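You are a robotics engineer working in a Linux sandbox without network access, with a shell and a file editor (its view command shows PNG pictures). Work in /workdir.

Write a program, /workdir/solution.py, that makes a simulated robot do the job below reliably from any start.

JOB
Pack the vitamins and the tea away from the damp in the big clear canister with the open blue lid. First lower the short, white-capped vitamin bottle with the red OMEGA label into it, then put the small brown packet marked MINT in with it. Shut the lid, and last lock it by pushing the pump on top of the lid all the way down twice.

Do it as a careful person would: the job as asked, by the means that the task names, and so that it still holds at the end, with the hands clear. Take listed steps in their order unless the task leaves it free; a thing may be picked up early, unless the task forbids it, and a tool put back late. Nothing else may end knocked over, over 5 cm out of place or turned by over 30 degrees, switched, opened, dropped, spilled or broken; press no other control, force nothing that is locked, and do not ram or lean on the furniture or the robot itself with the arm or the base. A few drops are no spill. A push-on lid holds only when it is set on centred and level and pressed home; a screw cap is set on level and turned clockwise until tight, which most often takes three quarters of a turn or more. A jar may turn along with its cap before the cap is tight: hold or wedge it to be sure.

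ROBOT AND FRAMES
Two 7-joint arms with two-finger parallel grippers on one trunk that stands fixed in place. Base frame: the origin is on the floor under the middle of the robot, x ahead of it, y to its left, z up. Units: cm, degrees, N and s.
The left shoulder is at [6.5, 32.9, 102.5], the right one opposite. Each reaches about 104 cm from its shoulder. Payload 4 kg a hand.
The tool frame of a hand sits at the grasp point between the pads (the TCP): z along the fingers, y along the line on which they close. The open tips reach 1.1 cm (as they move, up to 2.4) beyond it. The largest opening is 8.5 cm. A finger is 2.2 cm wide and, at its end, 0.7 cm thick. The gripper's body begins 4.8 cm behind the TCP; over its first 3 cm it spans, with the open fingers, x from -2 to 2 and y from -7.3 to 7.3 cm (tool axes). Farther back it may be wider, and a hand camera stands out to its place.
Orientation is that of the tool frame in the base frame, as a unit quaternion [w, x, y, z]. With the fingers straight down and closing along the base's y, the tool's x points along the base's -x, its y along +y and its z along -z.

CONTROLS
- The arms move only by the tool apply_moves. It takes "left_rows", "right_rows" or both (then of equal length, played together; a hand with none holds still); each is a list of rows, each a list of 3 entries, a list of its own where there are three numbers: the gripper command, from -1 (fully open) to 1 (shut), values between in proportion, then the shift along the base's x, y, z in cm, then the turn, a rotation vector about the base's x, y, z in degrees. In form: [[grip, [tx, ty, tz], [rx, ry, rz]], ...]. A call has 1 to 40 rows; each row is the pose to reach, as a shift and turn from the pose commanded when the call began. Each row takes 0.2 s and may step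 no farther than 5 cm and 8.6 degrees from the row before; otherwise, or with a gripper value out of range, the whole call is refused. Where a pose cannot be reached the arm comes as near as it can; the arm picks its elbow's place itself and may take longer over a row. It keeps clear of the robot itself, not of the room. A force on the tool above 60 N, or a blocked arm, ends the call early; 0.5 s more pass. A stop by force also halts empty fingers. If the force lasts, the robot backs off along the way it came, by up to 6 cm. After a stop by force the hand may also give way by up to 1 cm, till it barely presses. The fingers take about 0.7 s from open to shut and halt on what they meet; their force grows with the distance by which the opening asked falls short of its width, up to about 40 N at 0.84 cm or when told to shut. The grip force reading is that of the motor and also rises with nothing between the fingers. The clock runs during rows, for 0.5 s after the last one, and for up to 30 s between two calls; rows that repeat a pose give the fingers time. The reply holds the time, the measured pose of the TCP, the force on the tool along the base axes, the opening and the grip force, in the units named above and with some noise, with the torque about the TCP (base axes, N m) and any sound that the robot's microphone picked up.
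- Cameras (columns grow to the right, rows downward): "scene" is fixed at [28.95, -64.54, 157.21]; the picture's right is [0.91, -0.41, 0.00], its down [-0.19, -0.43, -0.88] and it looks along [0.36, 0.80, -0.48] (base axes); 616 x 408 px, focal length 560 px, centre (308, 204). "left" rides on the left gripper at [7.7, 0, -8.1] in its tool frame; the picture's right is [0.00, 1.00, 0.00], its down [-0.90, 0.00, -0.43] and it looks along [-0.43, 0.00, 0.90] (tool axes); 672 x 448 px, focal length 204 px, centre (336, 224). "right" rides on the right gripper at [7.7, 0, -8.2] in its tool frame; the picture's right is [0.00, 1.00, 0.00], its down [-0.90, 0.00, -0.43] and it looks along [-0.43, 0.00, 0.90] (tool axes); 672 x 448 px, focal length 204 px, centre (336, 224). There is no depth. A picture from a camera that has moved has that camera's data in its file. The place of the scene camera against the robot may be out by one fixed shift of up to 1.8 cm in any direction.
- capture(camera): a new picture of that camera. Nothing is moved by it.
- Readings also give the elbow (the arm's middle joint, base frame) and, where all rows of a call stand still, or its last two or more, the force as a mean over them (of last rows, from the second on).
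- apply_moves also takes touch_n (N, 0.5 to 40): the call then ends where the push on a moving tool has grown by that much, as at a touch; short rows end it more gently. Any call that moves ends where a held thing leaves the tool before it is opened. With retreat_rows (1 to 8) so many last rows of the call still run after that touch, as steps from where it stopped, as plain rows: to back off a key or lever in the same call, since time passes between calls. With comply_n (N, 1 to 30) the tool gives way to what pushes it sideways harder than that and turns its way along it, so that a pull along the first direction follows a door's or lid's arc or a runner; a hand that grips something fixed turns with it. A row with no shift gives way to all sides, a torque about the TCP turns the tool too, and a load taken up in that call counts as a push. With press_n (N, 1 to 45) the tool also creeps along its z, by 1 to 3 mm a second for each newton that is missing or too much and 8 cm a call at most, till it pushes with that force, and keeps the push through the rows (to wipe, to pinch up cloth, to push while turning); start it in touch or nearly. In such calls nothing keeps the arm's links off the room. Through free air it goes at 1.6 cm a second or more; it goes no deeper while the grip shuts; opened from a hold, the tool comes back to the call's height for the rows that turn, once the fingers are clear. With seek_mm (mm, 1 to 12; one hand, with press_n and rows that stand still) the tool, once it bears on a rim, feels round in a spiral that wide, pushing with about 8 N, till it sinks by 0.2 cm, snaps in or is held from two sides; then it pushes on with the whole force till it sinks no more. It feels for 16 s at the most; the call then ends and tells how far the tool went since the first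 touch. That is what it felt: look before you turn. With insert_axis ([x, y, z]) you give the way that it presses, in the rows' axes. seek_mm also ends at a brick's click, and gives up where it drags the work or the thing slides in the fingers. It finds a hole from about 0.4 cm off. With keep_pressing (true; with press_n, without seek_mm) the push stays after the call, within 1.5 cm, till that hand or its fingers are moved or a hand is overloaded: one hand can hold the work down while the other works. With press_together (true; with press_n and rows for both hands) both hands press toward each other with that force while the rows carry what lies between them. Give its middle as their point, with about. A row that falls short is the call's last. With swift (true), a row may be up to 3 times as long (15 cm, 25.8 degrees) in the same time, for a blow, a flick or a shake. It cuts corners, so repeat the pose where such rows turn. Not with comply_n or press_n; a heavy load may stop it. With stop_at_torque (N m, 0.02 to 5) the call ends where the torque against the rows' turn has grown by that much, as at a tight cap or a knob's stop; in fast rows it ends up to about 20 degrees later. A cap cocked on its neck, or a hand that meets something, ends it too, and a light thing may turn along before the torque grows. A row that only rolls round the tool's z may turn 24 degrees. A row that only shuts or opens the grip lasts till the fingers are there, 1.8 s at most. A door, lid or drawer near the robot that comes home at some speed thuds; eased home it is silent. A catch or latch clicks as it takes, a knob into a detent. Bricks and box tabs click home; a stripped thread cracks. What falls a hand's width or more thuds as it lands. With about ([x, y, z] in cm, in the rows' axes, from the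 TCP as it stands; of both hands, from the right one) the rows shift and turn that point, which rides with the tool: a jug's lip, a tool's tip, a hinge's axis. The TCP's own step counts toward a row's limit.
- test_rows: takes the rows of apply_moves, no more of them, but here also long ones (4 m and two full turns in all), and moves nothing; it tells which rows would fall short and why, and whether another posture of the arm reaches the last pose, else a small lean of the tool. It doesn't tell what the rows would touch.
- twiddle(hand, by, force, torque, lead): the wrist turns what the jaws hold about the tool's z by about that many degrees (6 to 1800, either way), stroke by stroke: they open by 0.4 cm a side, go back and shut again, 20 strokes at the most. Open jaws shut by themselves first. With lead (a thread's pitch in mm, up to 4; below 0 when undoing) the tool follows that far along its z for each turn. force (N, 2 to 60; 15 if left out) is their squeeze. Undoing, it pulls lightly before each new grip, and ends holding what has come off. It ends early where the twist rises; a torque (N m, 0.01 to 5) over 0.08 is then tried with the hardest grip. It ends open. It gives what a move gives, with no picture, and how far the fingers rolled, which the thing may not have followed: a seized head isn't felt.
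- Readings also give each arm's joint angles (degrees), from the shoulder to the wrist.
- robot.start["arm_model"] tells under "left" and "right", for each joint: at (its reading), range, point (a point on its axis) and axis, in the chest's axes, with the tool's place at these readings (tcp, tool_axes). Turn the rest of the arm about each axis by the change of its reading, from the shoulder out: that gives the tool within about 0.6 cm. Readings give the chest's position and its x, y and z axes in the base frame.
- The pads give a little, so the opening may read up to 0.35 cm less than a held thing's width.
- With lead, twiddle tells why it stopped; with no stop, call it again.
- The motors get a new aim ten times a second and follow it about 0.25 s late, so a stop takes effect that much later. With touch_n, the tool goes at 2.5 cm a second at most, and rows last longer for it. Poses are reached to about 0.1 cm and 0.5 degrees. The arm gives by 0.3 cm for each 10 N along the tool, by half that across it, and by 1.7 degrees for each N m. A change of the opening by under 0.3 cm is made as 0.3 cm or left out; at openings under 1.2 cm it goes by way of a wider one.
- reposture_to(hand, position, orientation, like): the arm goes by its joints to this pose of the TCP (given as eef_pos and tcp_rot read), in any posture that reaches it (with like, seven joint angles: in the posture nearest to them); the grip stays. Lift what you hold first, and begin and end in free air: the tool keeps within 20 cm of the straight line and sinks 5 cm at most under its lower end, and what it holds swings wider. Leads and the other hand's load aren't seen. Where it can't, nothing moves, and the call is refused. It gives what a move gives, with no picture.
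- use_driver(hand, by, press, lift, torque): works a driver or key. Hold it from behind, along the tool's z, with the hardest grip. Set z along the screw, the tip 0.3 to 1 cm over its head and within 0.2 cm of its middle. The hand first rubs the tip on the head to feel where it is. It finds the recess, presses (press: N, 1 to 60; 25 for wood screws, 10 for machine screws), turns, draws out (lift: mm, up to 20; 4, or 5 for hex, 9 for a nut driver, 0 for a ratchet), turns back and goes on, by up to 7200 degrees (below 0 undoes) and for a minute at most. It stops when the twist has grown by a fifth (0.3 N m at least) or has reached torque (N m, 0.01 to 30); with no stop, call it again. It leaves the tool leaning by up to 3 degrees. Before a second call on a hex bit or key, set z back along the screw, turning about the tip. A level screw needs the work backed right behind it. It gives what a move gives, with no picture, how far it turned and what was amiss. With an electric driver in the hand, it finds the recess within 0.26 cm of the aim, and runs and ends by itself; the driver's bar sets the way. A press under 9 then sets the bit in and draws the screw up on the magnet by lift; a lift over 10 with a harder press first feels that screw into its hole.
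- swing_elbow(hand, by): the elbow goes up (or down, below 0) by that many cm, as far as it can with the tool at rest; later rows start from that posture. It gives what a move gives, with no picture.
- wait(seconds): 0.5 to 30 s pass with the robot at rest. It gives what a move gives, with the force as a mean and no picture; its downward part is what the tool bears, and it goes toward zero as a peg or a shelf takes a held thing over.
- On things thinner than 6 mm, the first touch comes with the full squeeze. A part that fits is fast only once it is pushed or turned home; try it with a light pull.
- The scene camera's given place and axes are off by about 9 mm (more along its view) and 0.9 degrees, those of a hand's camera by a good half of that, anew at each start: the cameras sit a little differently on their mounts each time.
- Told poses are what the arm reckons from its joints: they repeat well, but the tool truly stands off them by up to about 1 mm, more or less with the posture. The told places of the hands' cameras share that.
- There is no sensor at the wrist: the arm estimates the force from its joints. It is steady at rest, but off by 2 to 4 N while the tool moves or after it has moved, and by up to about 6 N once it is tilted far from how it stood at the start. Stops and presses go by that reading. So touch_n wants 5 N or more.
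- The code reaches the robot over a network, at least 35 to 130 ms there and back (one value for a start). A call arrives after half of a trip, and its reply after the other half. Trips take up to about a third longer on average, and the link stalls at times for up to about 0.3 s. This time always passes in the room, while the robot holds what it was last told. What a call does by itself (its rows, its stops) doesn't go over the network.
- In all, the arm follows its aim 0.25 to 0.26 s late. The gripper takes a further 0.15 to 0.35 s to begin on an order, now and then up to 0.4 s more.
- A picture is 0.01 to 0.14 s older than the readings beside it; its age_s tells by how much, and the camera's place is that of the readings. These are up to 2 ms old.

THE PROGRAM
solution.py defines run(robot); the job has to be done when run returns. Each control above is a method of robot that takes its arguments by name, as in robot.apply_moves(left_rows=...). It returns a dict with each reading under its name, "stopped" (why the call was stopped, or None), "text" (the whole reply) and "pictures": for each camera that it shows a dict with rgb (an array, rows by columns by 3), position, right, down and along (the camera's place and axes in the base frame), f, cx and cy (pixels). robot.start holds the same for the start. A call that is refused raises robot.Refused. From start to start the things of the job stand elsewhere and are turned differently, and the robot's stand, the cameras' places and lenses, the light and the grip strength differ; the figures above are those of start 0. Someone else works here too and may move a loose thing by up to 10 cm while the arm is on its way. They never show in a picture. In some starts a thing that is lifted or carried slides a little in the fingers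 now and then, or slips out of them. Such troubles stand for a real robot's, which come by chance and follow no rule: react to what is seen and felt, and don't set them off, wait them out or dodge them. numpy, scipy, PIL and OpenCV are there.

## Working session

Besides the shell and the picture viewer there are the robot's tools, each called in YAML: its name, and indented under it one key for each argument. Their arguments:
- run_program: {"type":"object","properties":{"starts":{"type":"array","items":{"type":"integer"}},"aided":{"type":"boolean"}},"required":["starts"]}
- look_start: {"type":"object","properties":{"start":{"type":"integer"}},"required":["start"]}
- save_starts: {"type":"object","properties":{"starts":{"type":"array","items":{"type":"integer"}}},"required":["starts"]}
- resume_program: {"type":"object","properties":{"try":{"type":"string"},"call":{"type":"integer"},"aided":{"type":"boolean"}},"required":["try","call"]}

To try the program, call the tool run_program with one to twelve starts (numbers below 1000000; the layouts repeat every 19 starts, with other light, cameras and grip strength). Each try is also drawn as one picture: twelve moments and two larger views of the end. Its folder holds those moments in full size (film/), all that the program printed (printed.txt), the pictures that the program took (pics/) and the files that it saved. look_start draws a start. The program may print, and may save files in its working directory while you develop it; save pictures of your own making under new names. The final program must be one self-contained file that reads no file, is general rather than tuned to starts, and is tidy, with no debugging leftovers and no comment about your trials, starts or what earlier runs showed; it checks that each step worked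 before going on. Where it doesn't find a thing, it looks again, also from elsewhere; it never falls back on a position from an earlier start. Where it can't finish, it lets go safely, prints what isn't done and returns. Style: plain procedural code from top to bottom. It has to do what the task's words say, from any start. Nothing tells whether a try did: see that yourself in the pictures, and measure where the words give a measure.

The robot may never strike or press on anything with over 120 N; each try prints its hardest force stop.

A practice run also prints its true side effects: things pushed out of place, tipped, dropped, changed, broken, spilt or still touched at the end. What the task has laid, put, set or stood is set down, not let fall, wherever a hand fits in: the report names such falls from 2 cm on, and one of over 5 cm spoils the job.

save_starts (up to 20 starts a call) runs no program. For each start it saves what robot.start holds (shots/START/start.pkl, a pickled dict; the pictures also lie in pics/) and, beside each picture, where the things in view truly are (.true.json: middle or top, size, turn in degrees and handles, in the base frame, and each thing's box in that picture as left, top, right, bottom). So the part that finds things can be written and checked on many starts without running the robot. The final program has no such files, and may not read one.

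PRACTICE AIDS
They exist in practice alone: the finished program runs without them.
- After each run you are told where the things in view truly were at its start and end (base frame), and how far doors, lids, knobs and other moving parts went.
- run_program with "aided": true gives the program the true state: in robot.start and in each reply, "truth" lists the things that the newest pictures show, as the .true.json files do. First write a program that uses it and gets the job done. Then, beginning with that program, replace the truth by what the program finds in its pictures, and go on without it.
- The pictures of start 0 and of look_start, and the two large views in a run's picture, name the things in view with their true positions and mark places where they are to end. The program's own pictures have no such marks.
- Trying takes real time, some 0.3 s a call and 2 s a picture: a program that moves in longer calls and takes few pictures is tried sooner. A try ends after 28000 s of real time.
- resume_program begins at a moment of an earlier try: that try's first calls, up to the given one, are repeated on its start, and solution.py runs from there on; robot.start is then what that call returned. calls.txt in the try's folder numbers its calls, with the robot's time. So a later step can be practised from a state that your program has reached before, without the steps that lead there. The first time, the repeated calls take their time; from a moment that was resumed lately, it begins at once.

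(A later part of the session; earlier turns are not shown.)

View /workdir/v/sc0.png

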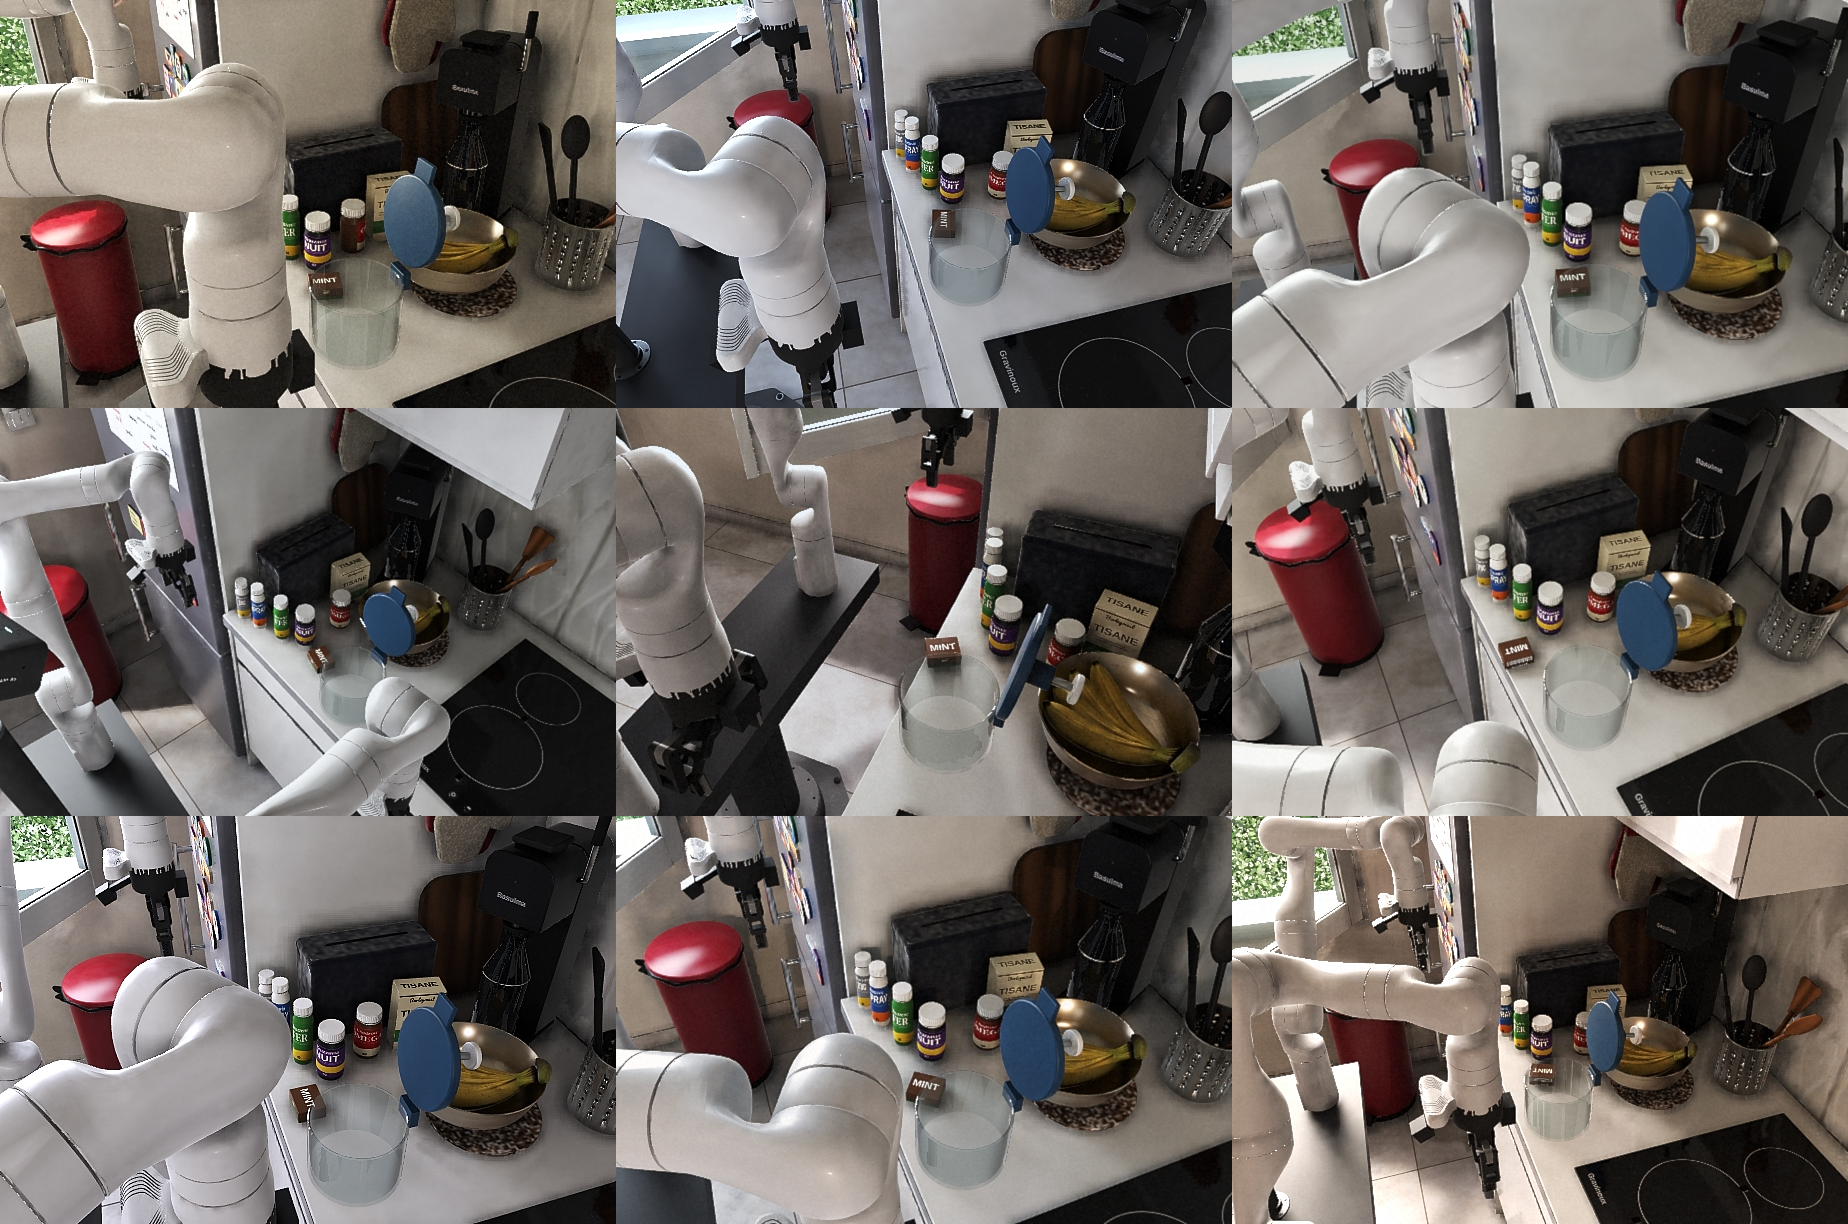

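View /workdir/v/sc1.png

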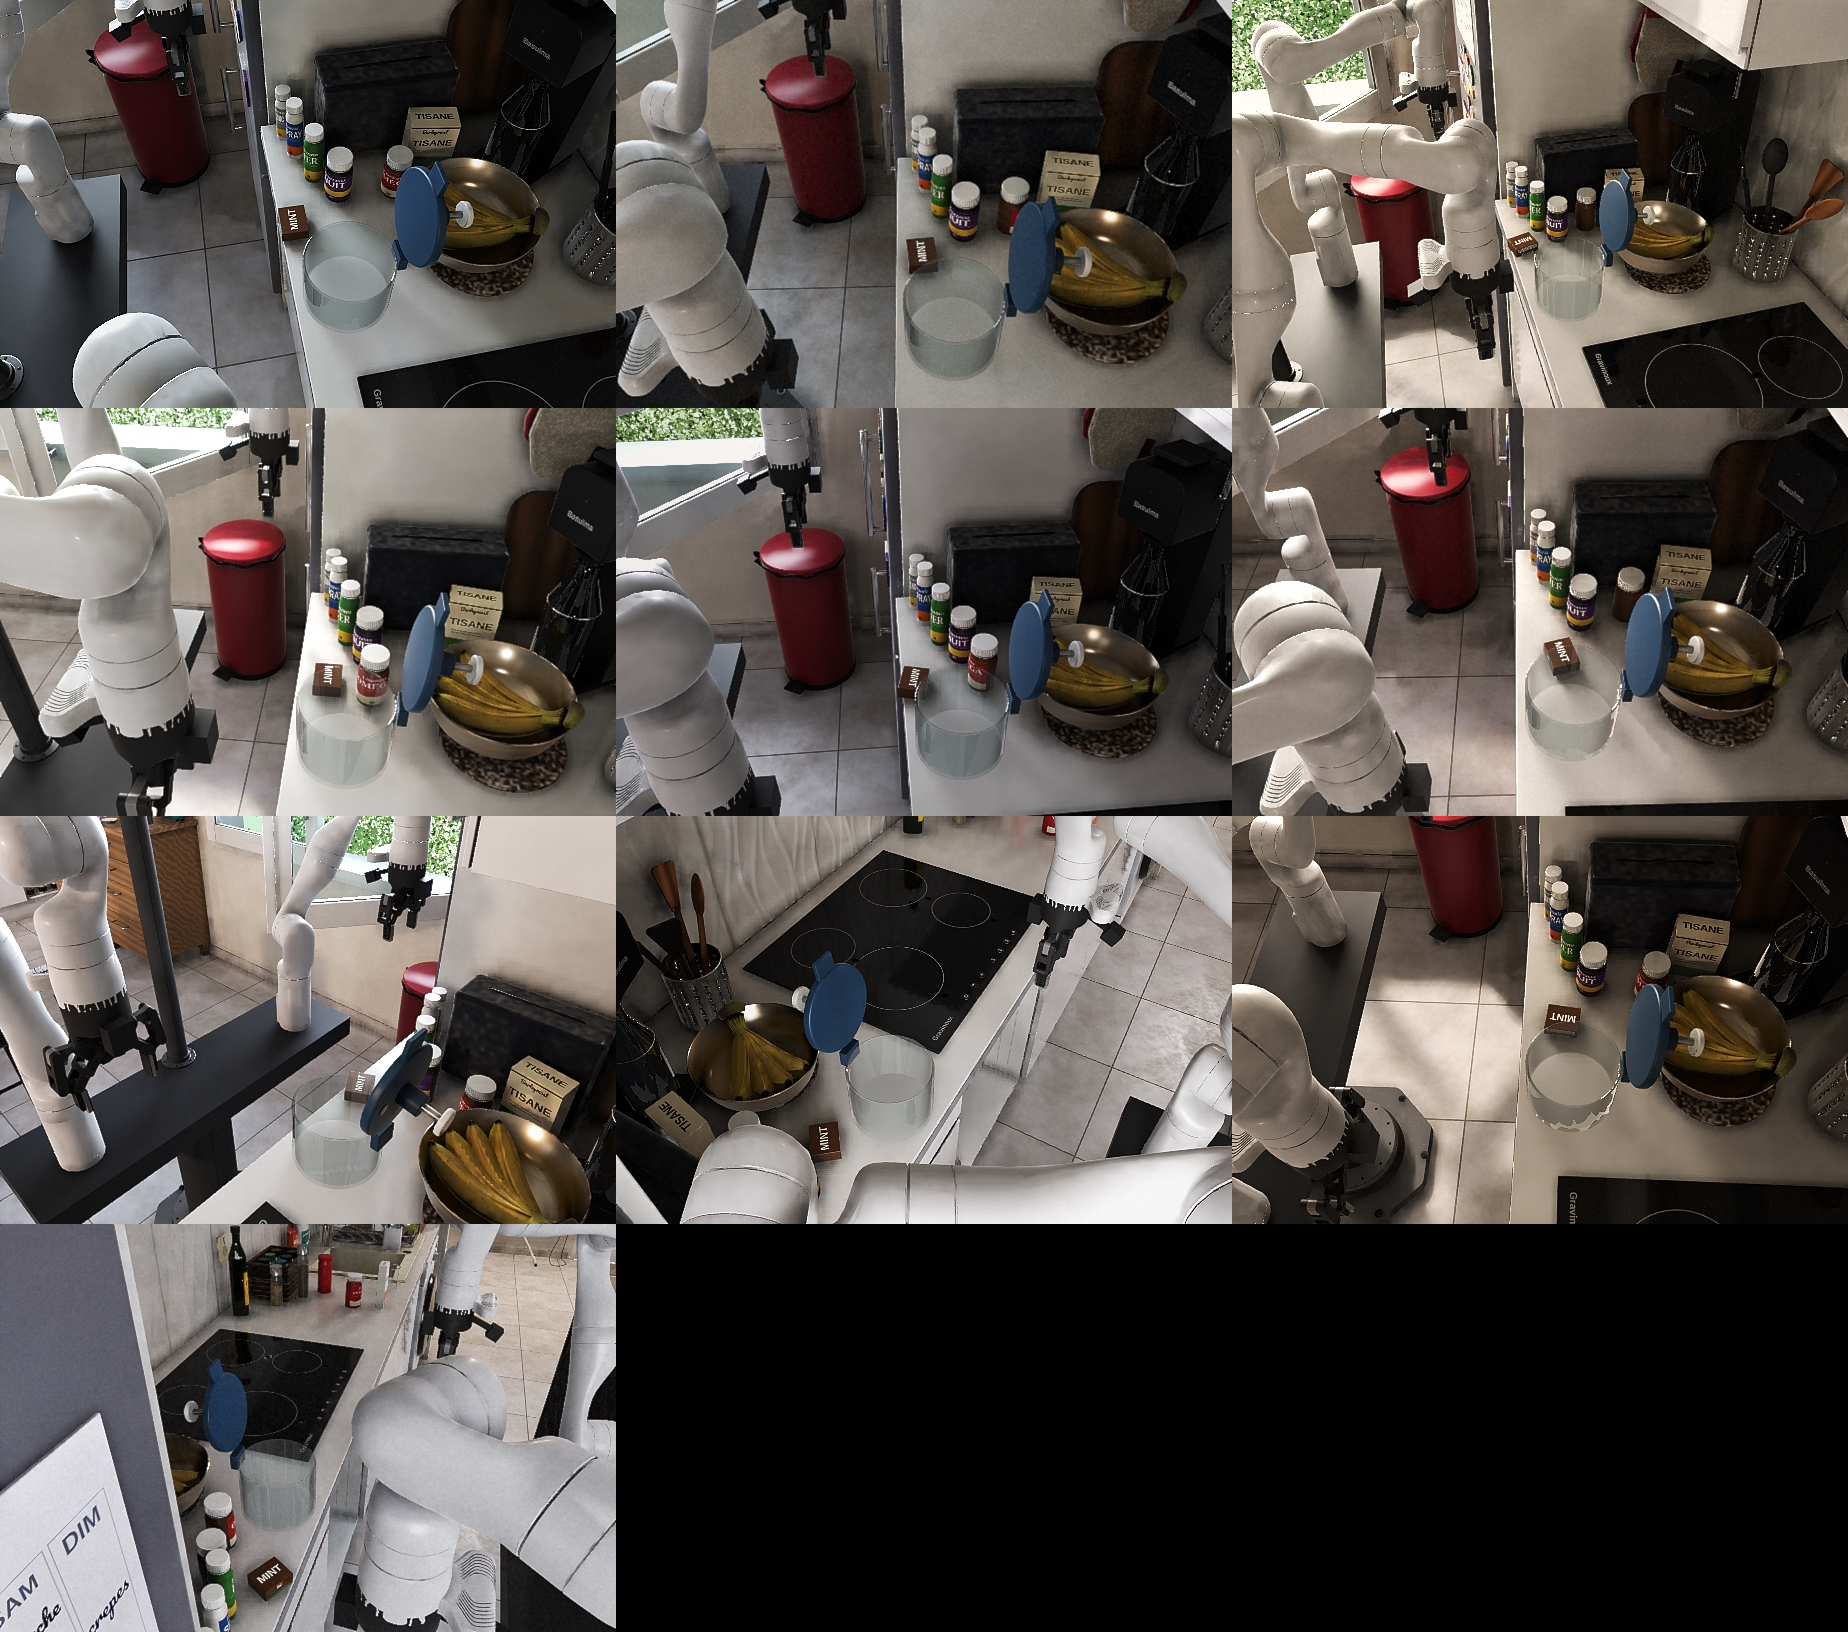

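```bash
cd /workdir; python3 -c "
from PIL import Image
import pickle
def im(s,c='scene'): return Image.fromarray(pickle.load(open(f'shots/{s}/start.pkl','rb'))['pictures'][c]['rgb'])
W=Image.new('RGB',(1600,1200))
W.paste(im(15).crop((20,130,180,310)).resize((533,600),Image.LANCZOS),(0,0))
W.paste(im(16).crop((380,0,540,180)).resize((533,600),Image.LANCZOS),(533,0))
W.paste(im(6).crop((70,0,200,146)).resize((533,600),Image.LANCZOS),(1066,0))
W.paste(im(4).crop((270,180,490,370)).resize((695,600),Image.LANCZOS),(0,600))
W.paste(im(12).crop((280,160,510,390)).resize((600,600),Image.LANCZOS),(700,600))
W.save('v/z.png')
"
```

```text
(no output)
```

View /workdir/v/z.png

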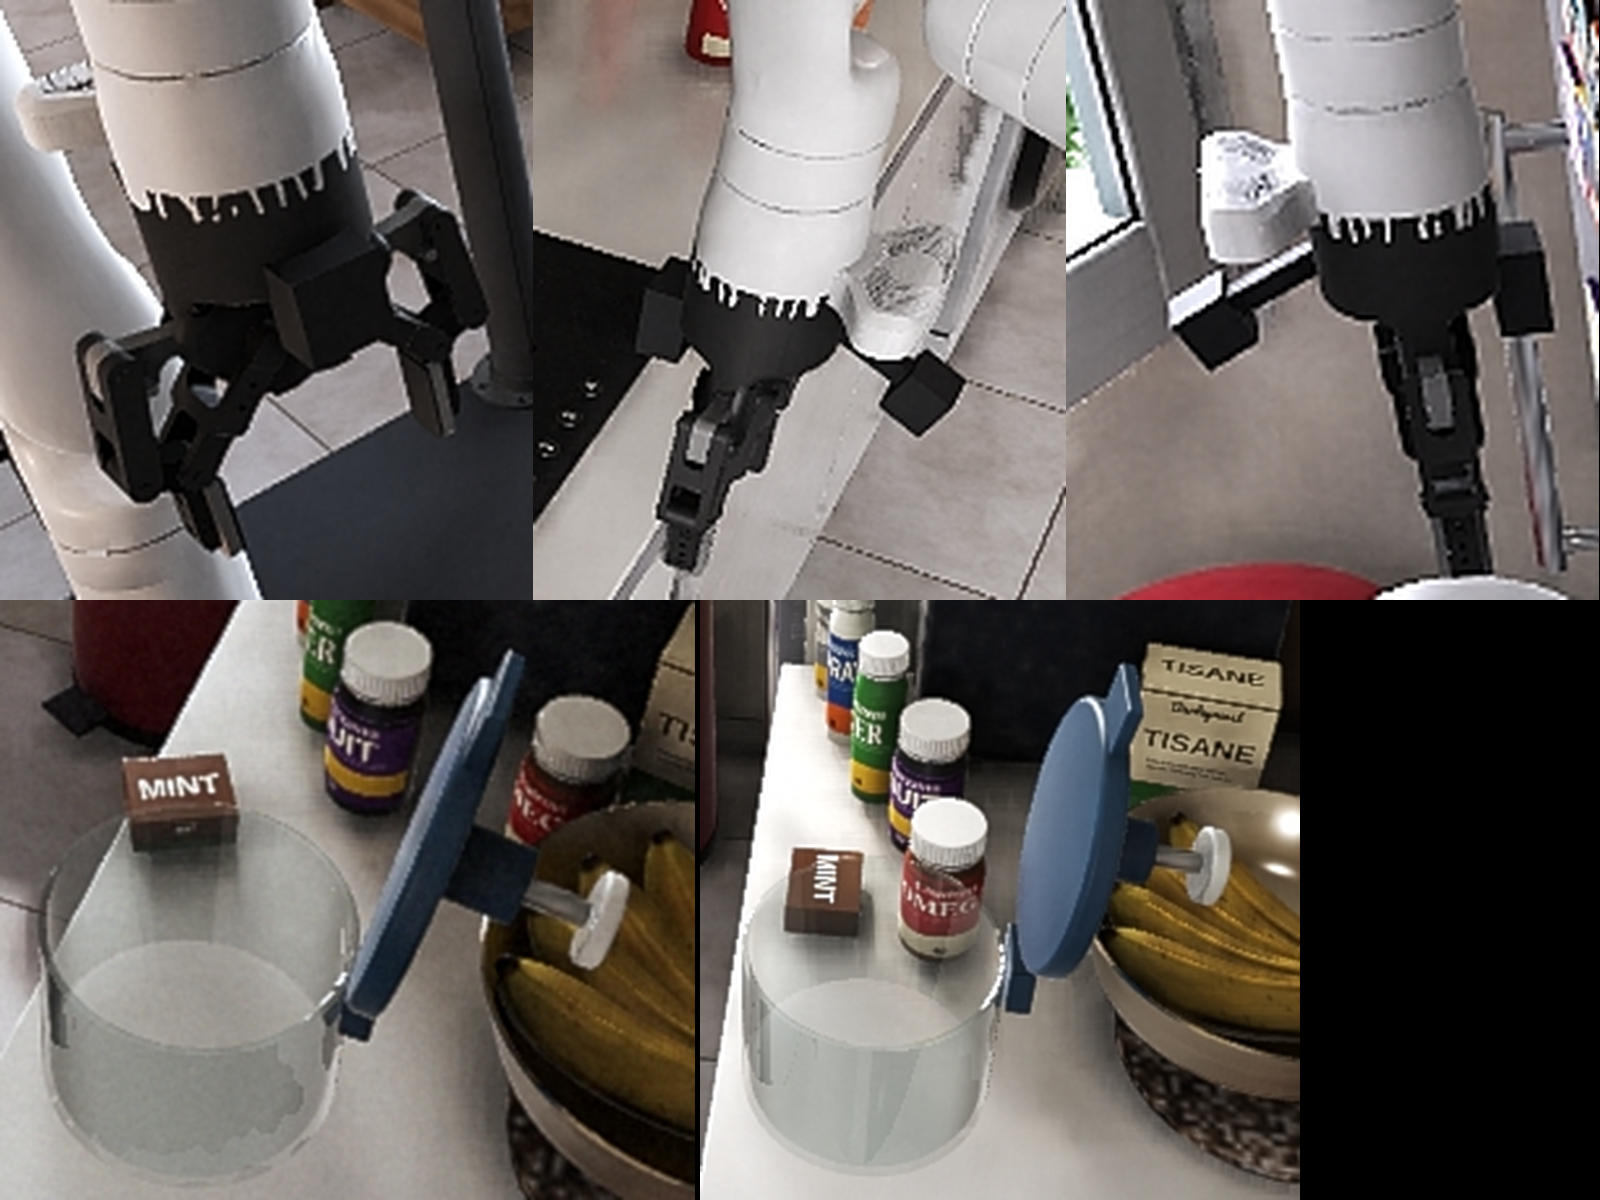

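```bash
mkdir -p /workdir/dev; cd /workdir; cat > dev/base.py <<'E'
import numpy as np, cv2, pickle, time, os
from scipy.spatial.transform import Rotation as Rot
np.set_printoptions(precision=2, suppress=True, linewidth=200)
S = {}
def quat_R(q):
    return Rot.from_quat([q[1], q[2], q[3], q[0]]).as_matrix()
def R_quat(R):
    x, y, z, w = Rot.from_matrix(R).as_quat()
    return [float(w), float(x), float(y), float(z)]
def tool_R(yaw, tilt, roll=0):
    a, t = np.radians([yaw, tilt])
    z = np.array([np.sin(t)*np.cos(a), np.sin(t)*np.sin(a), -np.cos(t)])
    x = np.array([np.cos(t)*np.cos(a), np.cos(t)*np.sin(a), np.sin(t)])
    return np.column_stack([x, np.cross(z, x), z]) @ Rot.from_euler('z', roll, degrees=True).as_matrix()
def init(robot):
    S['robot'] = robot; S['last'] = robot.start; S['grip'] = {'left': -1, 'right': -1}
    S['cmd'] = {h: pose(h) for h in ('left', 'right')}
    S['shots'] = []
def pose(h):
    r = S['last']
    return np.array(r[h + '_eef_pos'], float), quat_R(r[h + '_tcp_rot'])
def note(r):
    S['last'] = {**S['last'], **r}
    return r
def brief(h, tag=''):
    r = S['last']
    print(tag, h, 't', r['t'], 'p', r[h+'_eef_pos'], 'cmd', S['cmd'][h][0], 'F', r[h+'_ft_force'], 'T', r[h+'_ft_torque'], 'w', r[h+'_width'], r[h+'_finger_force'], 'q', r[h+'_joint angles'], 'el', r[h+'_elbow'], 'stop', r['stopped'])
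def path(h, poses, grip=None, step=3.0, turn=7.0, hold=0, **kw):
    if grip is not None: S['grip'][h] = grip
    p, R = S['cmd'][h]
    pts = []
    for p1, R1 in poses:
        p1 = np.array(p1, float)
        rv = Rot.from_matrix(R1 @ R.T).as_rotvec()
        n = max(1, int(np.ceil(max(np.linalg.norm(p1-p)/step, np.degrees(np.linalg.norm(rv))/turn))))
        pts += [(p + (p1-p)*k/n, Rot.from_rotvec(rv*k/n).as_matrix() @ R) for k in range(1, n+1)]
        p, R = p1, R1
    pts += [pts[-1]]*hold
    while pts:
        p0, R0 = S['cmd'][h]
        k = 0
        while k < min(40, len(pts)) and Rot.from_matrix(pts[k][1] @ R0.T).magnitude() < 2.6: k += 1
        chunk, pts = pts[:k], pts[k:]
        rows = [[S['grip'][h], (a-p0).tolist(), Rot.from_matrix(B @ R0.T).as_rotvec(degrees=True).tolist()] for a, B in chunk]
        r = note(S['robot'].apply_moves(**{h+'_rows': rows}, **kw))
        S['cmd'][h] = chunk[-1]
        if r['stopped']:
            S['cmd'][h] = pose(h)
            break
    return r
def go(h, p, R, **kw):
    return path(h, [(p, R)], **kw)
def shot(cam, tag=''):
    r = S['robot'].capture(camera=cam)
    note(r)
    pic = dict(r['pictures'][cam]); pic['tag'] = tag; pic['cam'] = cam
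    pic['poses'] = {h: pose(h) for h in ('left', 'right')}
    pic['widths'] = {h: S['last'][h+'_width'] for h in ('left', 'right')}
    pic['truth'] = r.get('truth')
    S['shots'].append(pic)
    return pic
def dump(name='shots.pkl'):
    pickle.dump(S['shots'], open(name, 'wb'))
E
cat > dev/e1.py <<'E'
def run(robot):
    init(robot)
    print(os.getcwd(), os.listdir('.'))
    print([k for k in dir(robot) if not k.startswith('_')])
    print(robot.start.keys()); print(robot.start.get('truth'))
    R0 = tool_R(0, 0, 180)
    r = path('left', [((30, 25, 120), tool_R(0, 0, 90)), ((30, 15, 120), tool_R(0, 0, 0))]); brief('left'); print(r['text']); print(r.keys(), r['pictures'].keys())
    r = path('right', [((30, -25, 120), tool_R(90, 0, 0)), ((30, -20, 125), tool_R(90, 60, 0)), ((30, -5, 128), tool_R(90, 100, 0))]); brief('right')
    r = robot.capture(camera='right'); print(r['text'], r.keys())
    shot('right', 'side open')
    go('left', (30, 15, 120), tool_R(-90, 0, 0)); brief('left')
    shot('right', 'front open')
    for g in (-0.2, 0.4, 1):
        go('left', (30, 15, 120), tool_R(-90, 0, 0), grip=g, hold=5); brief('left')
        shot('right', 'front %g' % g)
        shot('left', 'own %g' % g)
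    shot('scene')
    dump()
E
cat dev/base.py dev/e1.py > solution.py
```

```text
(no output)
```

run_program:
  starts: [0]
  aided: true

```text
start 0: the program ran to its end; ended at 21 s after 17 calls; force stops 0; side effects: none; picture: runs/002_start0/film.png
truly, at the start (base frame, cm): vitamin bottle middle [76.8, 20.9, 96.2], turned 94.0 degrees; vacuum canister top [64.5, -3.0, 91.5], turned -90.0 degrees; mint packet middle [65.3, 10.1, 92.2], turned -19.0 degrees; vacuum canister lid middle [74.5, -3.0, 111.5], turned to 100.0 degrees (shut 0.0, open 100.0); vacuum canister pump middle [81.6, -3.0, 110.0], slid to -0.0 (shut 0.0, open 2.5); vitamin bottle middle [60.2, 35.5, 97.5], turned -40.0 degrees; throat spray bottle middle [61.5, 30.0, 98.2], turned -40.0 degrees; fridge magnet middle [54.1, 55.5, 105.0], turned -90.0 degrees; fridge magnet middle [54.1, 58.0, 120.6], turned -90.0 degrees; vitamin bottle middle [64.0, 23.5, 97.7], turned -40.0 degrees; hob power key middle [65.1, -34.8, 91.6], slid to -0.0 (shut 0.0, open 0.2); fridge magnet middle [54.1, 63.6, 105.0], turned -90.0 degrees; hob minus key middle [65.1, -38.8, 91.6], slid to -0.0 (shut 0.0, open 0.2); fridge magnet middle [54.1, 53.8, 89.0], turned -90.0 degrees; hob plus key middle [65.1, -42.8, 91.6], slid to -0.0 (shut 0.0, open 0.2); fridge magnet middle [54.1, 64.9, 121.2], turned -90.0 degrees
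truly, at the end (base frame, cm): vitamin bottle middle [76.8, 20.9, 96.2], turned 94.0 degrees; vacuum canister top [64.5, -3.0, 91.5], turned -90.0 degrees; mint packet middle [65.3, 10.1, 92.2], turned -19.0 degrees; vacuum canister lid middle [74.5, -3.0, 111.5], turned to 100.0 degrees (shut 0.0, open 100.0); vacuum canister pump middle [81.6, -3.0, 110.0], slid to -0.0 (shut 0.0, open 2.5); throat spray bottle middle [61.5, 30.0, 98.2], turned -40.0 degrees; vitamin bottle middle [64.0, 23.5, 97.7], turned -40.0 degrees; hob minus key middle [65.1, -38.8, 91.6], slid to -0.0 (shut 0.0, open 0.2); vitamin bottle middle [60.2, 35.5, 97.5], turned -40.0 degrees; hob plus key middle [65.1, -42.8, 91.6], slid to -0.0 (shut 0.0, open 0.2); vitamin bottle middle [67.8, 18.5, 96.5], turned -40.0 degrees
truly, parts that move: vacuum canister lid turns from 0 (shut) to 100 (open) degrees: 100 at the start, 100 to 100 on the way, 100 at the end; vacuum canister pump slides from 0 (shut) to 25 (open) mm: -0 at the start, -0 to -0 on the way, -0 at the end; hob power key slides from 0 (shut) to 2 (open) mm: -0 at the start, -0 to -0 on the way, -0 at the end; hob minus key slides from 0 (shut) to 2 (open) mm: -0 at the start, -0 to -0 on the way, -0 at the end; hob plus key slides from 0 (shut) to 2 (open) mm: -0 at the start, -0 to -0 on the way, -0 at the end; hob one zone key slides from 0 (shut) to 2 (open) mm: -0 at the start, -0 to -0 on the way, -0 at the end
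e': [54.1, 64.9, 121.2], 'size': [6.4, 5.5, 0.7], 'yaw': -90.0, 'tilt': 90, 'foot_top_z': [118.2, 124.1]}]
 left t 6.4 p [30.03, 14.95, 120.01] cmd [ 30.  15. 120.] F [0.2, -0.8, 1.7] T [0.21, 0.01, -0.11] w 8.52 0.1 q [62.6, -1.7, 24.9, 79.8, 0.9, 101.9, -37.9] el [6.1, 34.21, 144.5] stop None
t: 6.4
left_eef_pos: [30.03, 14.95, 120.01]
left_tcp_rot: [-0.002, 1.0, 0.003, 0.0]
left_ft_force: [0.2, -0.8, 1.7]
left_ft_torque: [0.21, 0.01, -0.11]
left_width: 8.52
left_finger_force: 0.1
left_joint angles: [62.6, -1.7, 24.9, 79.8, 0.9, 101.9, -37.9]
left_elbow: [6.1, 34.21, 144.5]
right_eef_pos: [37.35, -33.55, 112.9]
right_tcp_rot: [0.0, -0.001, 1.0, 0.0]
right_ft_force: [0.7, -0.7, 0.5]
right_ft_torque: [0.13, 0.17, 0.15]
right_width: 8.52
right_finger_force: 0.1
right_joint angles: [-107.8, -17.9, -80.1, 89.9, -17.7, 93.2, -152.7]
right_elbow: [9.1, -19.79, 142.31]
left joints allow a turn about the tool's z of: [210.0, -130.0]
chest position: [0.01, -0.0, 102.48]
chest axes: [[1.0, 0.0, 0.0], [0.0, 1.0, 0.0001], [0.0, -0.0001, 1.0]]
dict_keys(['stopped', 'text', 't', 'left_eef_pos', 'left_tcp_rot', 'left_ft_force', 'left_ft_torque', 'left_width', 'left_finger_force', 'left_joint angles', 'left_elbow', 'right_eef_pos', 'right_tcp_rot', 'right_ft_force', 'right_ft_torque', 'right_width', 'right_finger_force', 'right_joint angles', 'right_elbow', "left joints allow a turn about the tool's z of", 'chest position', 'chest axes', 'truth', 'pictures']) dict_keys([])
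 right t 8.6 p [33.28, -28.9, 116.69] cmd [ 30.  -5. 128.] F [0.8, 0.8, 0.6] T [0.15, 0.0, 0.06] w 8.52 0.0 q [-112.9, -42.1, -49.3, 87.9, -34.8, 117.4, -175.5] el [16.39, -6.4, 133.4] stop None
taken dict_keys(['stopped', 'text', 'taken', 'truth', 'pictures'])
 left t 12.1 p [29.97, 14.98, 119.99] cmd [ 30.  15. 120.] F [-0.2, -1.4, 1.4] T [0.21, -0.09, -0.19] w 8.52 0.1 q [61.6, -2.0, 24.0, 80.1, 0.7, 101.6, 52.5] el [6.0, 34.3, 144.5] stop None
 left t 14.6 p [29.97, 14.98, 119.99] cmd [ 30.  15. 120.] F [-0.1, -1.3, 1.3] T [0.21, -0.07, -0.2] w 5.12 0.0 q [61.6, -2.0, 24.0, 80.1, 0.7, 101.6, 52.4] el [6.0, 34.3, 144.5] stop None
 left t 17.3 p [29.97, 14.98, 119.99] cmd [ 30.  15. 120.] F [0.0, -1.4, 1.3] T [0.22, -0.06, -0.2] w 2.52 0.0 q [61.6, -2.0, 24.0, 80.1, 0.7, 101.6, 52.4] el [6.0, 34.3, 144.5] stop None
 left t 20.1 p [29.97, 14.98, 119.99] cmd [ 30.  15. 120.] F [0.0, -1.4, 1.4] T [0.21, -0.05, -0.2] w 0.0 29.9 q [61.6, -2.0, 24.0, 80.1, 0.7, 101.6, 52.4] el [6.0, 34.3, 144.5] stop None
```

```bash
cd /workdir; ls -R runs | head -60; cut -c1-400 runs/002_start0/printed.txt | head -8; cat runs/002_start0/calls.txt | cut -c1-300
```

```text
runs:
002_start0

runs/002_start0:
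calls.txt
film
film.png
pics
printed.txt
shots.pkl
solution.py

runs/002_start0/film:
00_0s.png
01_0s.png
02_6s.png
03_6s.png
04_12s.png
05_12s.png
06_17s.png
07_17s.png
08_20s.png
09_20s.png
10_21s.png
11_21s.png

runs/002_start0/pics:
000_left.json
000_left.png
000_right.json
000_right.png
000_scene.json
000_scene.png
005_right.json
005_right.png
006_right.json
006_right.png
009_right.json
009_right.png
011_right.json
011_right.png
012_left.json
012_left.png
015_right.json
015_right.png
016_left.json
016_left.png
018_right.json
018_right.png
019_left.json
019_left.png
020_scene.json
020_scene.png
/workdir/runs/002_start0 ['.link', 'solution.py', 'printed.txt', 'pics']
['Refused', 'start']
dict_keys(['stopped', 'text', 't', 'left_eef_pos', 'left_tcp_rot', 'left_ft_force', 'left_ft_torque', 'left_width', 'left_finger_force', 'left_joint angles', 'left_elbow', 'right_eef_pos', 'right_tcp_rot', 'right_ft_force', 'right_ft_torque', 'right_width', 'right_finger_force', 'right_joint angles', 'right_elbow', 'chest position', 'chest axes', 'truth', 'pictures', 'arm_model'])
[{'name': 'vitamin bottle', 'centre': [76.8, 20.9, 96.2], 'size': [5.2, 5.2, 10.5], 'yaw': 94.0, 'tilt': 0, 'foot_top_z': [91.0, 101.5]}, {'name': 'vacuum canister', 'top': [64.5, -3.0, 91.5], 'size': [10.0, 10.0], 'yaw': -90.0}, {'name': 'mint packet', 'centre': [65.3, 10.1, 92.2], 'size': [6.0, 5.0, 2.5], 'yaw': -19.0, 'tilt': 0, 'foot_top_z': [91.0, 93.5]}, {'name': 'vacuum canister lid', 'cent
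 left t 6.4 p [30.03, 14.95, 120.01] cmd [ 30.  15. 120.] F [0.2, -0.8, 1.7] T [0.21, 0.01, -0.11] w 8.52 0.1 q [62.6, -1.7, 24.9, 79.8, 0.9, 101.9, -37.9] el [6.1, 34.21, 144.5] stop None
t: 6.4
left_eef_pos: [30.03, 14.95, 120.01]
left_tcp_rot: [-0.002, 1.0, 0.003, 0.0]
1 4.8 s apply_moves
2 6.4 s apply_moves
3 8.6 s apply_moves
4 8.7 s capture
5 8.8 s capture
6 12.1 s apply_moves
7 12.2 s capture
8 14.6 s apply_moves
9 14.8 s capture
10 14.9 s capture
11 17.3 s apply_moves
12 17.4 s capture
13 17.5 s capture
14 20.1 s apply_moves
15 20.2 s capture
16 20.4 s capture
17 20.5 s capture
```

View /workdir/runs/002_start0/film.png

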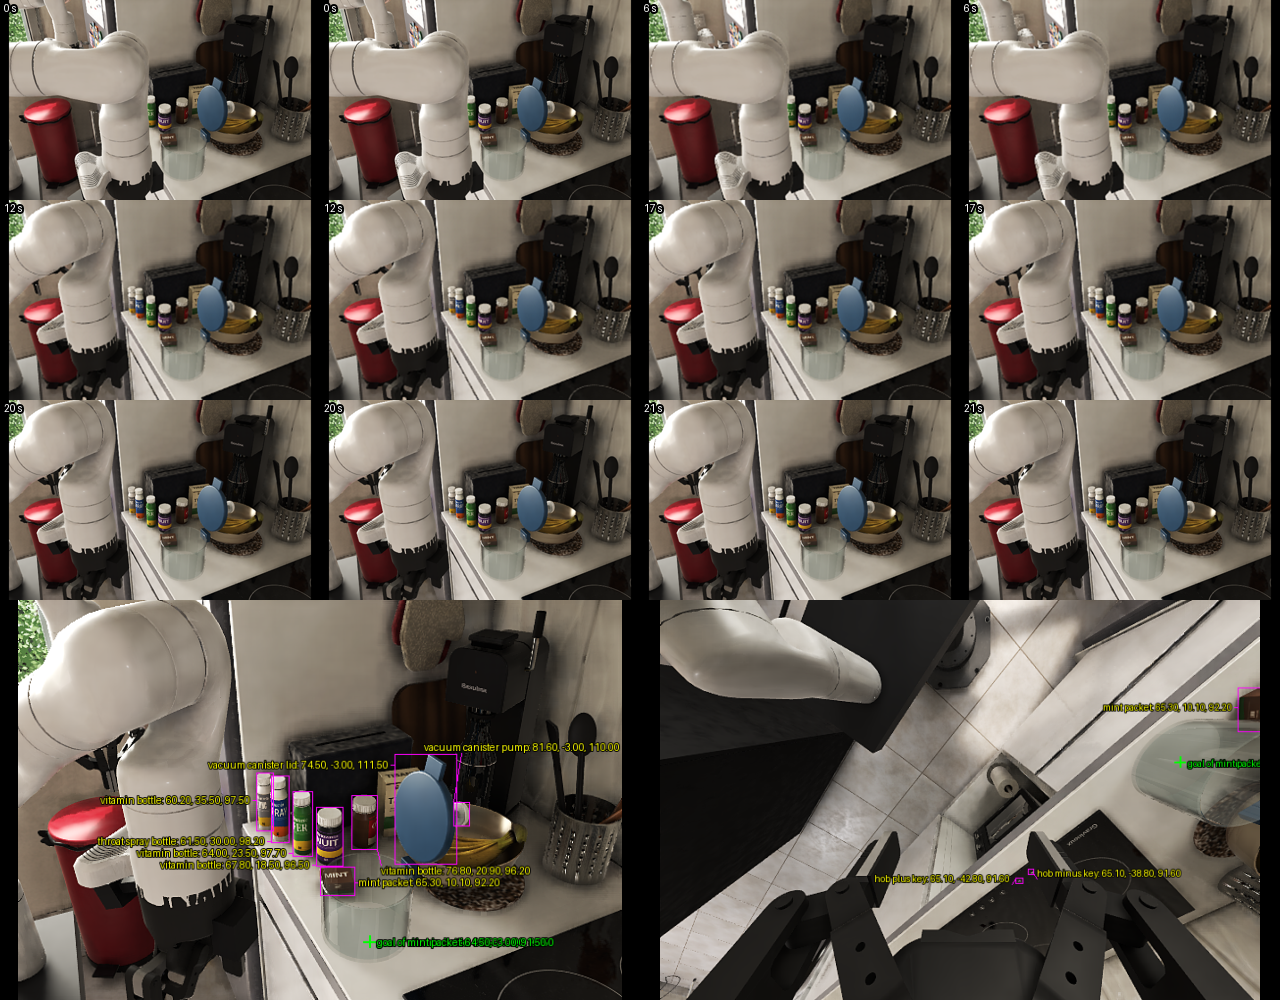

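```bash
cd /workdir; python3 - <<'E'
s=open('dev/base.py').read()
s=s.replace("""        if r['stopped']:
            S['cmd'][h] = pose(h)
            break""","""        p1, R1 = pose(h)
        if r['stopped'] or np.linalg.norm(p1-chunk[-1][0]) > 1.0 or Rot.from_matrix(R1 @ chunk[-1][1].T).magnitude() > 0.06:
            print('SHORT', h, r['stopped'], [l for l in r['text'].split('\\n') if not l.startswith(('left_', 'right_', 'chest', 't:'))])
            S['cmd'][h] = pose(h)
            break""")
open('dev/base.py','w').write(s)
E
cat > dev/e1.py <<'E'
def run(robot):
    init(robot)
    r = path('left', [((30, 25, 120), tool_R(0, 0, 90)), ((30, 15, 120), tool_R(0, 0, 0))]); brief('left')
    r = path('right', [((37, -33, 120), tool_R(0, 0, 270)), ((37, -30, 120), tool_R(0, 0, 0)), ((37, -25, 120), tool_R(45, 30, 0)), ((30, -20, 120), tool_R(90, 60, 0)), ((30, -5, 120), tool_R(90, 105, 0))]); brief('right')
    shot('right', 'side open')
    go('left', (30, 15, 120), tool_R(-90, 0, 0)); brief('left')
    shot('right', 'front open')
    for g in (-0.2, 0.4, 1):
        go('left', (30, 15, 120), tool_R(-90, 0, 0), grip=g, hold=5); brief('left')
        shot('right', 'front %g' % g)
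    go('left', (30, 15, 120), tool_R(0, 0, 0)); brief('left')
    shot('right', 'side shut')
    go('left', (30, 15, 120), tool_R(90, 0, 0), grip=-0.2); brief('left')
    shot('right', 'back')
    shot('scene')
    dump()
E
cat dev/base.py dev/e1.py > solution.py
```

```text
(no output)
```

run_program:
  starts: [1]

```text
start 1: the program ran to its end; ended at 15 s after 16 calls; force stops 0; side effects: none; picture: runs/003_start1/film.png
truly, at the start (base frame, cm): vitamin bottle middle [78.8, 12.2, 96.2], turned -40.0 degrees; vacuum canister top [64.5, -8.0, 91.5], turned -90.0 degrees; mint packet middle [63.4, 5.0, 92.2], turned -106.0 degrees; vacuum canister lid middle [74.5, -8.0, 111.5], turned to 100.0 degrees (shut 0.0, open 100.0); vacuum canister pump middle [81.6, -8.0, 110.0], slid to -0.0 (shut 0.0, open 2.5); fridge magnet middle [54.1, 50.5, 105.0], turned -90.0 degrees; fridge magnet middle [54.1, 53.0, 120.6], turned -90.0 degrees; vitamin bottle middle [60.2, 30.5, 97.5], turned -40.0 degrees; fridge magnet middle [54.1, 56.1, 115.4], turned -90.0 degrees; throat spray bottle middle [61.5, 25.0, 98.2], turned -40.0 degrees; fridge magnet middle [54.1, 58.6, 105.0], turned -90.0 degrees; fridge magnet middle [54.1, 48.8, 89.0], turned -90.0 degrees; vitamin bottle middle [64.0, 18.5, 97.7], turned -40.0 degrees; fridge magnet middle [54.1, 63.3, 113.8], turned -90.0 degrees; fridge magnet middle [54.1, 60.4, 97.0], turned -90.0 degrees; hob power key middle [65.1, -39.8, 91.6], slid to -0.0 (shut 0.0, open 0.2)
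truly, at the end (base frame, cm): vitamin bottle middle [78.8, 12.2, 96.2], turned -40.0 degrees; vacuum canister top [64.5, -8.0, 91.5], turned -90.0 degrees; mint packet middle [63.4, 5.0, 92.2], turned -106.0 degrees; vacuum canister lid middle [74.5, -8.0, 111.5], turned to 100.0 degrees (shut 0.0, open 100.0); vacuum canister pump middle [81.6, -8.0, 110.0], slid to -0.0 (shut 0.0, open 2.5); throat spray bottle middle [61.5, 25.0, 98.2], turned -40.0 degrees; hob plus key middle [65.1, -47.8, 91.6], slid to -0.0 (shut 0.0, open 0.2); vitamin bottle middle [60.2, 30.5, 97.5], turned -40.0 degrees; vitamin bottle middle [64.0, 18.5, 97.7], turned -40.0 degrees; hob one zone key middle [65.1, -53.8, 91.6], slid to -0.0 (shut 0.0, open 0.2); vacuum canister middle [65.3, -8.0, 96.9], turned -90.0 degrees; vitamin bottle middle [67.8, 13.5, 96.5], turned -40.0 degrees
truly, parts that move: vacuum canister lid turns from 0 (shut) to 100 (open) degrees: 100 at the start, 100 to 100 on the way, 100 at the end; vacuum canister pump slides from 0 (shut) to 25 (open) mm: -0 at the start, -0 to -0 on the way, -0 at the end; hob power key slides from 0 (shut) to 2 (open) mm: -0 at the start, -0 to -0 on the way, -0 at the end; hob minus key slides from 0 (shut) to 2 (open) mm: -0 at the start, -0 to -0 on the way, -0 at the end; hob plus key slides from 0 (shut) to 2 (open) mm: -0 at the start, -0 to -0 on the way, -0 at the end; hob one zone key slides from 0 (shut) to 2 (open) mm: -0 at the start, -0 to -0 on the way, -0 at the end
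7] w 8.52 0.1 q [-125.7, -41.2, -55.6, 83.0, -38.1, 117.3, -175.3] el [21.7, -9.69, 133.79] stop None
SHORT left None ['left hand out of reach, approached as far as the arm can: row 1 (row 1: joint 6, 7 at its end (1 is at the shoulder); short by 2.4 cm and 6.0 degrees)', "left joints allow a turn about the tool's z of: [360.0, 0.0]"]
 left t 5.4 p [33.2, 28.85, 116.65] cmd [ 33.2   28.85 116.65] F [-1.3, -0.5, 1.0] T [0.04, -0.09, -0.06] w 8.52 0.0 q [-112.5, -42.1, -48.8, 88.3, -34.9, 117.3, -175.6] el [16.19, 6.28, 133.37] stop None
SHORT left None ['left hand out of reach, approached as far as the arm can: row 1 (row 1: joint 6, 7 at its end (1 is at the shoulder); short by 2.4 cm and 6.0 degrees)', "left joints allow a turn about the tool's z of: [360.0, 0.0]"]
 left t 6.7 p [33.17, 28.86, 116.56] cmd [ 33.17  28.86 116.56] F [-1.7, -0.6, -0.2] T [0.02, -0.15, -0.09] w 5.13 0.0 q [-112.4, -42.2, -48.8, 88.5, -34.9, 117.2, -175.5] el [16.21, 6.18, 133.31] stop None
SHORT left None ['left hand out of reach, approached as far as the arm can: row 1 (row 1: joint 6, 7 at its end (1 is at the shoulder); short by 2.4 cm and 6.0 degrees)', "left joints allow a turn about the tool's z of: [360.0, 0.0]"]
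 left t 8.0 p [33.06, 28.77, 116.56] cmd [ 33.06  28.77 116.56] F [-0.9, -1.7, -0.9] T [0.14, -0.06, -0.1] w 2.52 0.2 q [-112.3, -42.4, -48.5, 88.6, -34.9, 117.3, -175.8] el [16.21, 6.08, 133.21] stop None
SHORT left None ['left hand out of reach, approached as far as the arm can: row 1 (row 1: joint 6, 7 at its end (1 is at the shoulder); short by 2.4 cm and 6.0 degrees)', "left joints allow a turn about the tool's z of: [360.0, 0.0]"]
 left t 9.3 p [33.02, 28.67, 116.46] cmd [ 33.02  28.67 116.46] F [0.3, -0.1, 0.1] T [0.05, 0.07, -0.09] w 0.0 32.1 q [-111.8, -42.5, -48.0, 89.2, -35.2, 117.1, -175.8] el [16.0, 5.99, 133.19] stop None
SHORT left None ['left hand out of reach, approached as far as the arm can: row 1 (row 1: joint 6, 7 at its end (1 is at the shoulder); short by 0.8 cm and 6.0 degrees)', "left joints allow a turn about the tool's z of: [360.0, 0.0]"]
 left t 10.2 p [32.95, 28.78, 116.36] cmd [ 32.95  28.78 116.36] F [0.5, -0.9, -0.6] T [0.23, 0.0, -0.1] w 0.0 31.5 q [-112.5, -43.1, -47.4, 89.5, -35.4, 117.5, -175.2] el [16.39, 5.79, 132.89] stop None
 left t 15.1 p [30.0, 14.97, 120.03] cmd [ 30.  15. 120.] F [-1.0, 1.0, 0.6] T [-0.12, -0.22, -0.05] w 5.13 0.1 q [-68.2, -16.8, -75.2, 77.9, -17.0, 105.7, -101.2] el [0.27, 21.5, 142.59] stop None
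```

```bash
cd /workdir; python3 -c "
import pickle
for s in range(19):
    d=pickle.load(open(f'shots/{s}/start.pkl','rb'))
    print(s,d['left_joint angles'],d['left_elbow'],d['right_joint angles'],d['right_elbow'])
"
```

```text
0 [106.0, -29.7, 68.9, 92.8, 27.6, 97.8, 144.3] [12.5, 52.3, 139.3] [-107.8, -17.9, -80.1, 89.9, -17.7, 93.2, -152.7] [9.1, -19.79, 142.31]
1 [-106.7, -15.3, -82.6, 89.8, -15.2, 92.1, -156.2] [8.33, 21.52, 142.9] [-107.8, -17.9, -80.1, 89.9, -17.7, 93.2, -152.8] [9.1, -19.79, 142.29]
2 [-108.2, -19.1, -78.9, 89.8, -18.8, 93.7, -151.3] [9.5, 19.0, 142.0] [104.6, -28.0, 69.9, 92.8, 26.3, 96.7, 146.2] [11.8, -51.4, 139.89]
3 [103.6, -27.0, 70.5, 92.9, 25.5, 96.1, 147.6] [11.3, 50.81, 140.3] [80.8, -7.4, 74.2, 92.9, 7.1, 89.1, 173.3] [6.2, -37.9, 144.31]
4 [-109.5, -21.7, -76.6, 89.9, -21.1, 95.0, -148.0] [10.4, 17.5, 141.29] [-107.8, -18.0, -80.0, 89.9, -17.7, 93.2, -152.7] [9.09, -19.82, 142.3]
5 [-108.3, -19.3, -78.7, 89.9, -19.0, 93.7, -150.9] [9.61, 18.9, 142.01] [-107.8, -17.9, -79.9, 89.9, -17.9, 93.3, -152.8] [9.08, -19.81, 142.28]
6 [104.3, -27.7, 70.1, 92.8, 26.0, 96.6, 146.5] [11.6, 51.2, 140.0] [104.3, -27.7, 70.2, 92.9, 26.0, 96.6, 146.6] [11.6, -51.19, 140.0]
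7 [-106.4, -14.5, -83.4, 89.8, -14.5, 91.8, -157.2] [8.1, 22.0, 143.09] [-108.3, -18.8, -79.3, 89.9, -18.5, 93.6, -151.7] [9.39, -19.3, 142.1]
8 [106.0, -29.6, 68.9, 92.8, 27.8, 97.7, 144.1] [12.49, 52.2, 139.31] [-107.9, -17.9, -80.0, 89.8, -17.7, 93.2, -152.7] [9.1, -19.79, 142.29]
9 [-70.1, 25.7, -102.1, 89.8, 25.2, 95.2, 149.3] [10.8, 50.09, 140.71] [104.6, -28.0, 69.8, 92.9, 26.4, 96.7, 146.2] [11.82, -51.4, 139.88]
10 [113.2, -37.9, 63.3, 92.8, 34.4, 103.8, 133.5] [16.81, 56.02, 136.01] [104.6, -28.0, 69.9, 92.9, 26.4, 96.7, 146.2] [11.81, -51.38, 139.9]
11 [-108.3, -19.3, -78.8, 89.8, -18.9, 93.7, -151.1] [9.49, 18.9, 142.0] [-107.8, -17.9, -80.0, 89.9, -17.7, 93.2, -152.7] [9.1, -19.79, 142.28]
12 [-108.5, -19.7, -78.3, 89.8, -19.3, 93.9, -150.5] [9.67, 18.68, 141.91] [80.7, -7.4, 74.1, 92.9, 7.1, 89.1, 173.2] [6.2, -37.92, 144.29]
13 [-106.1, -13.7, -84.5, 89.9, -13.4, 91.4, -158.3] [7.79, 22.5, 143.2] [104.3, -27.7, 70.1, 92.8, 26.1, 96.5, 146.6] [11.61, -51.2, 140.01]
14 [-106.2, -13.5, -84.5, 89.8, -13.5, 91.4, -158.5] [7.77, 22.7, 143.2] [104.3, -27.7, 70.1, 92.9, 26.2, 96.5, 146.6] [11.6, -51.21, 139.97]
15 [-69.3, 27.0, -103.2, 89.9, 26.4, 96.1, 147.6] [11.29, 50.78, 140.19] [80.7, -7.4, 74.1, 92.9, 7.1, 89.1, 173.2] [6.18, -37.9, 144.31]
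16 [-108.3, -19.3, -78.8, 89.9, -18.9, 93.8, -151.1] [9.5, 18.9, 141.99] [-107.8, -17.9, -80.0, 89.8, -17.7, 93.2, -152.8] [9.1, -19.8, 142.3]
17 [105.9, -29.6, 68.9, 92.9, 27.7, 97.7, 144.1] [12.49, 52.3, 139.3] [-107.8, -18.0, -80.0, 89.8, -17.8, 93.2, -152.7] [9.11, -19.79, 142.29]
18 [104.4, -27.7, 70.1, 92.9, 26.1, 96.5, 146.7] [11.67, 51.19, 139.99] [104.3, -27.7, 70.1, 92.9, 26.1, 96.5, 146.7] [11.61, -51.2, 140.01]
```

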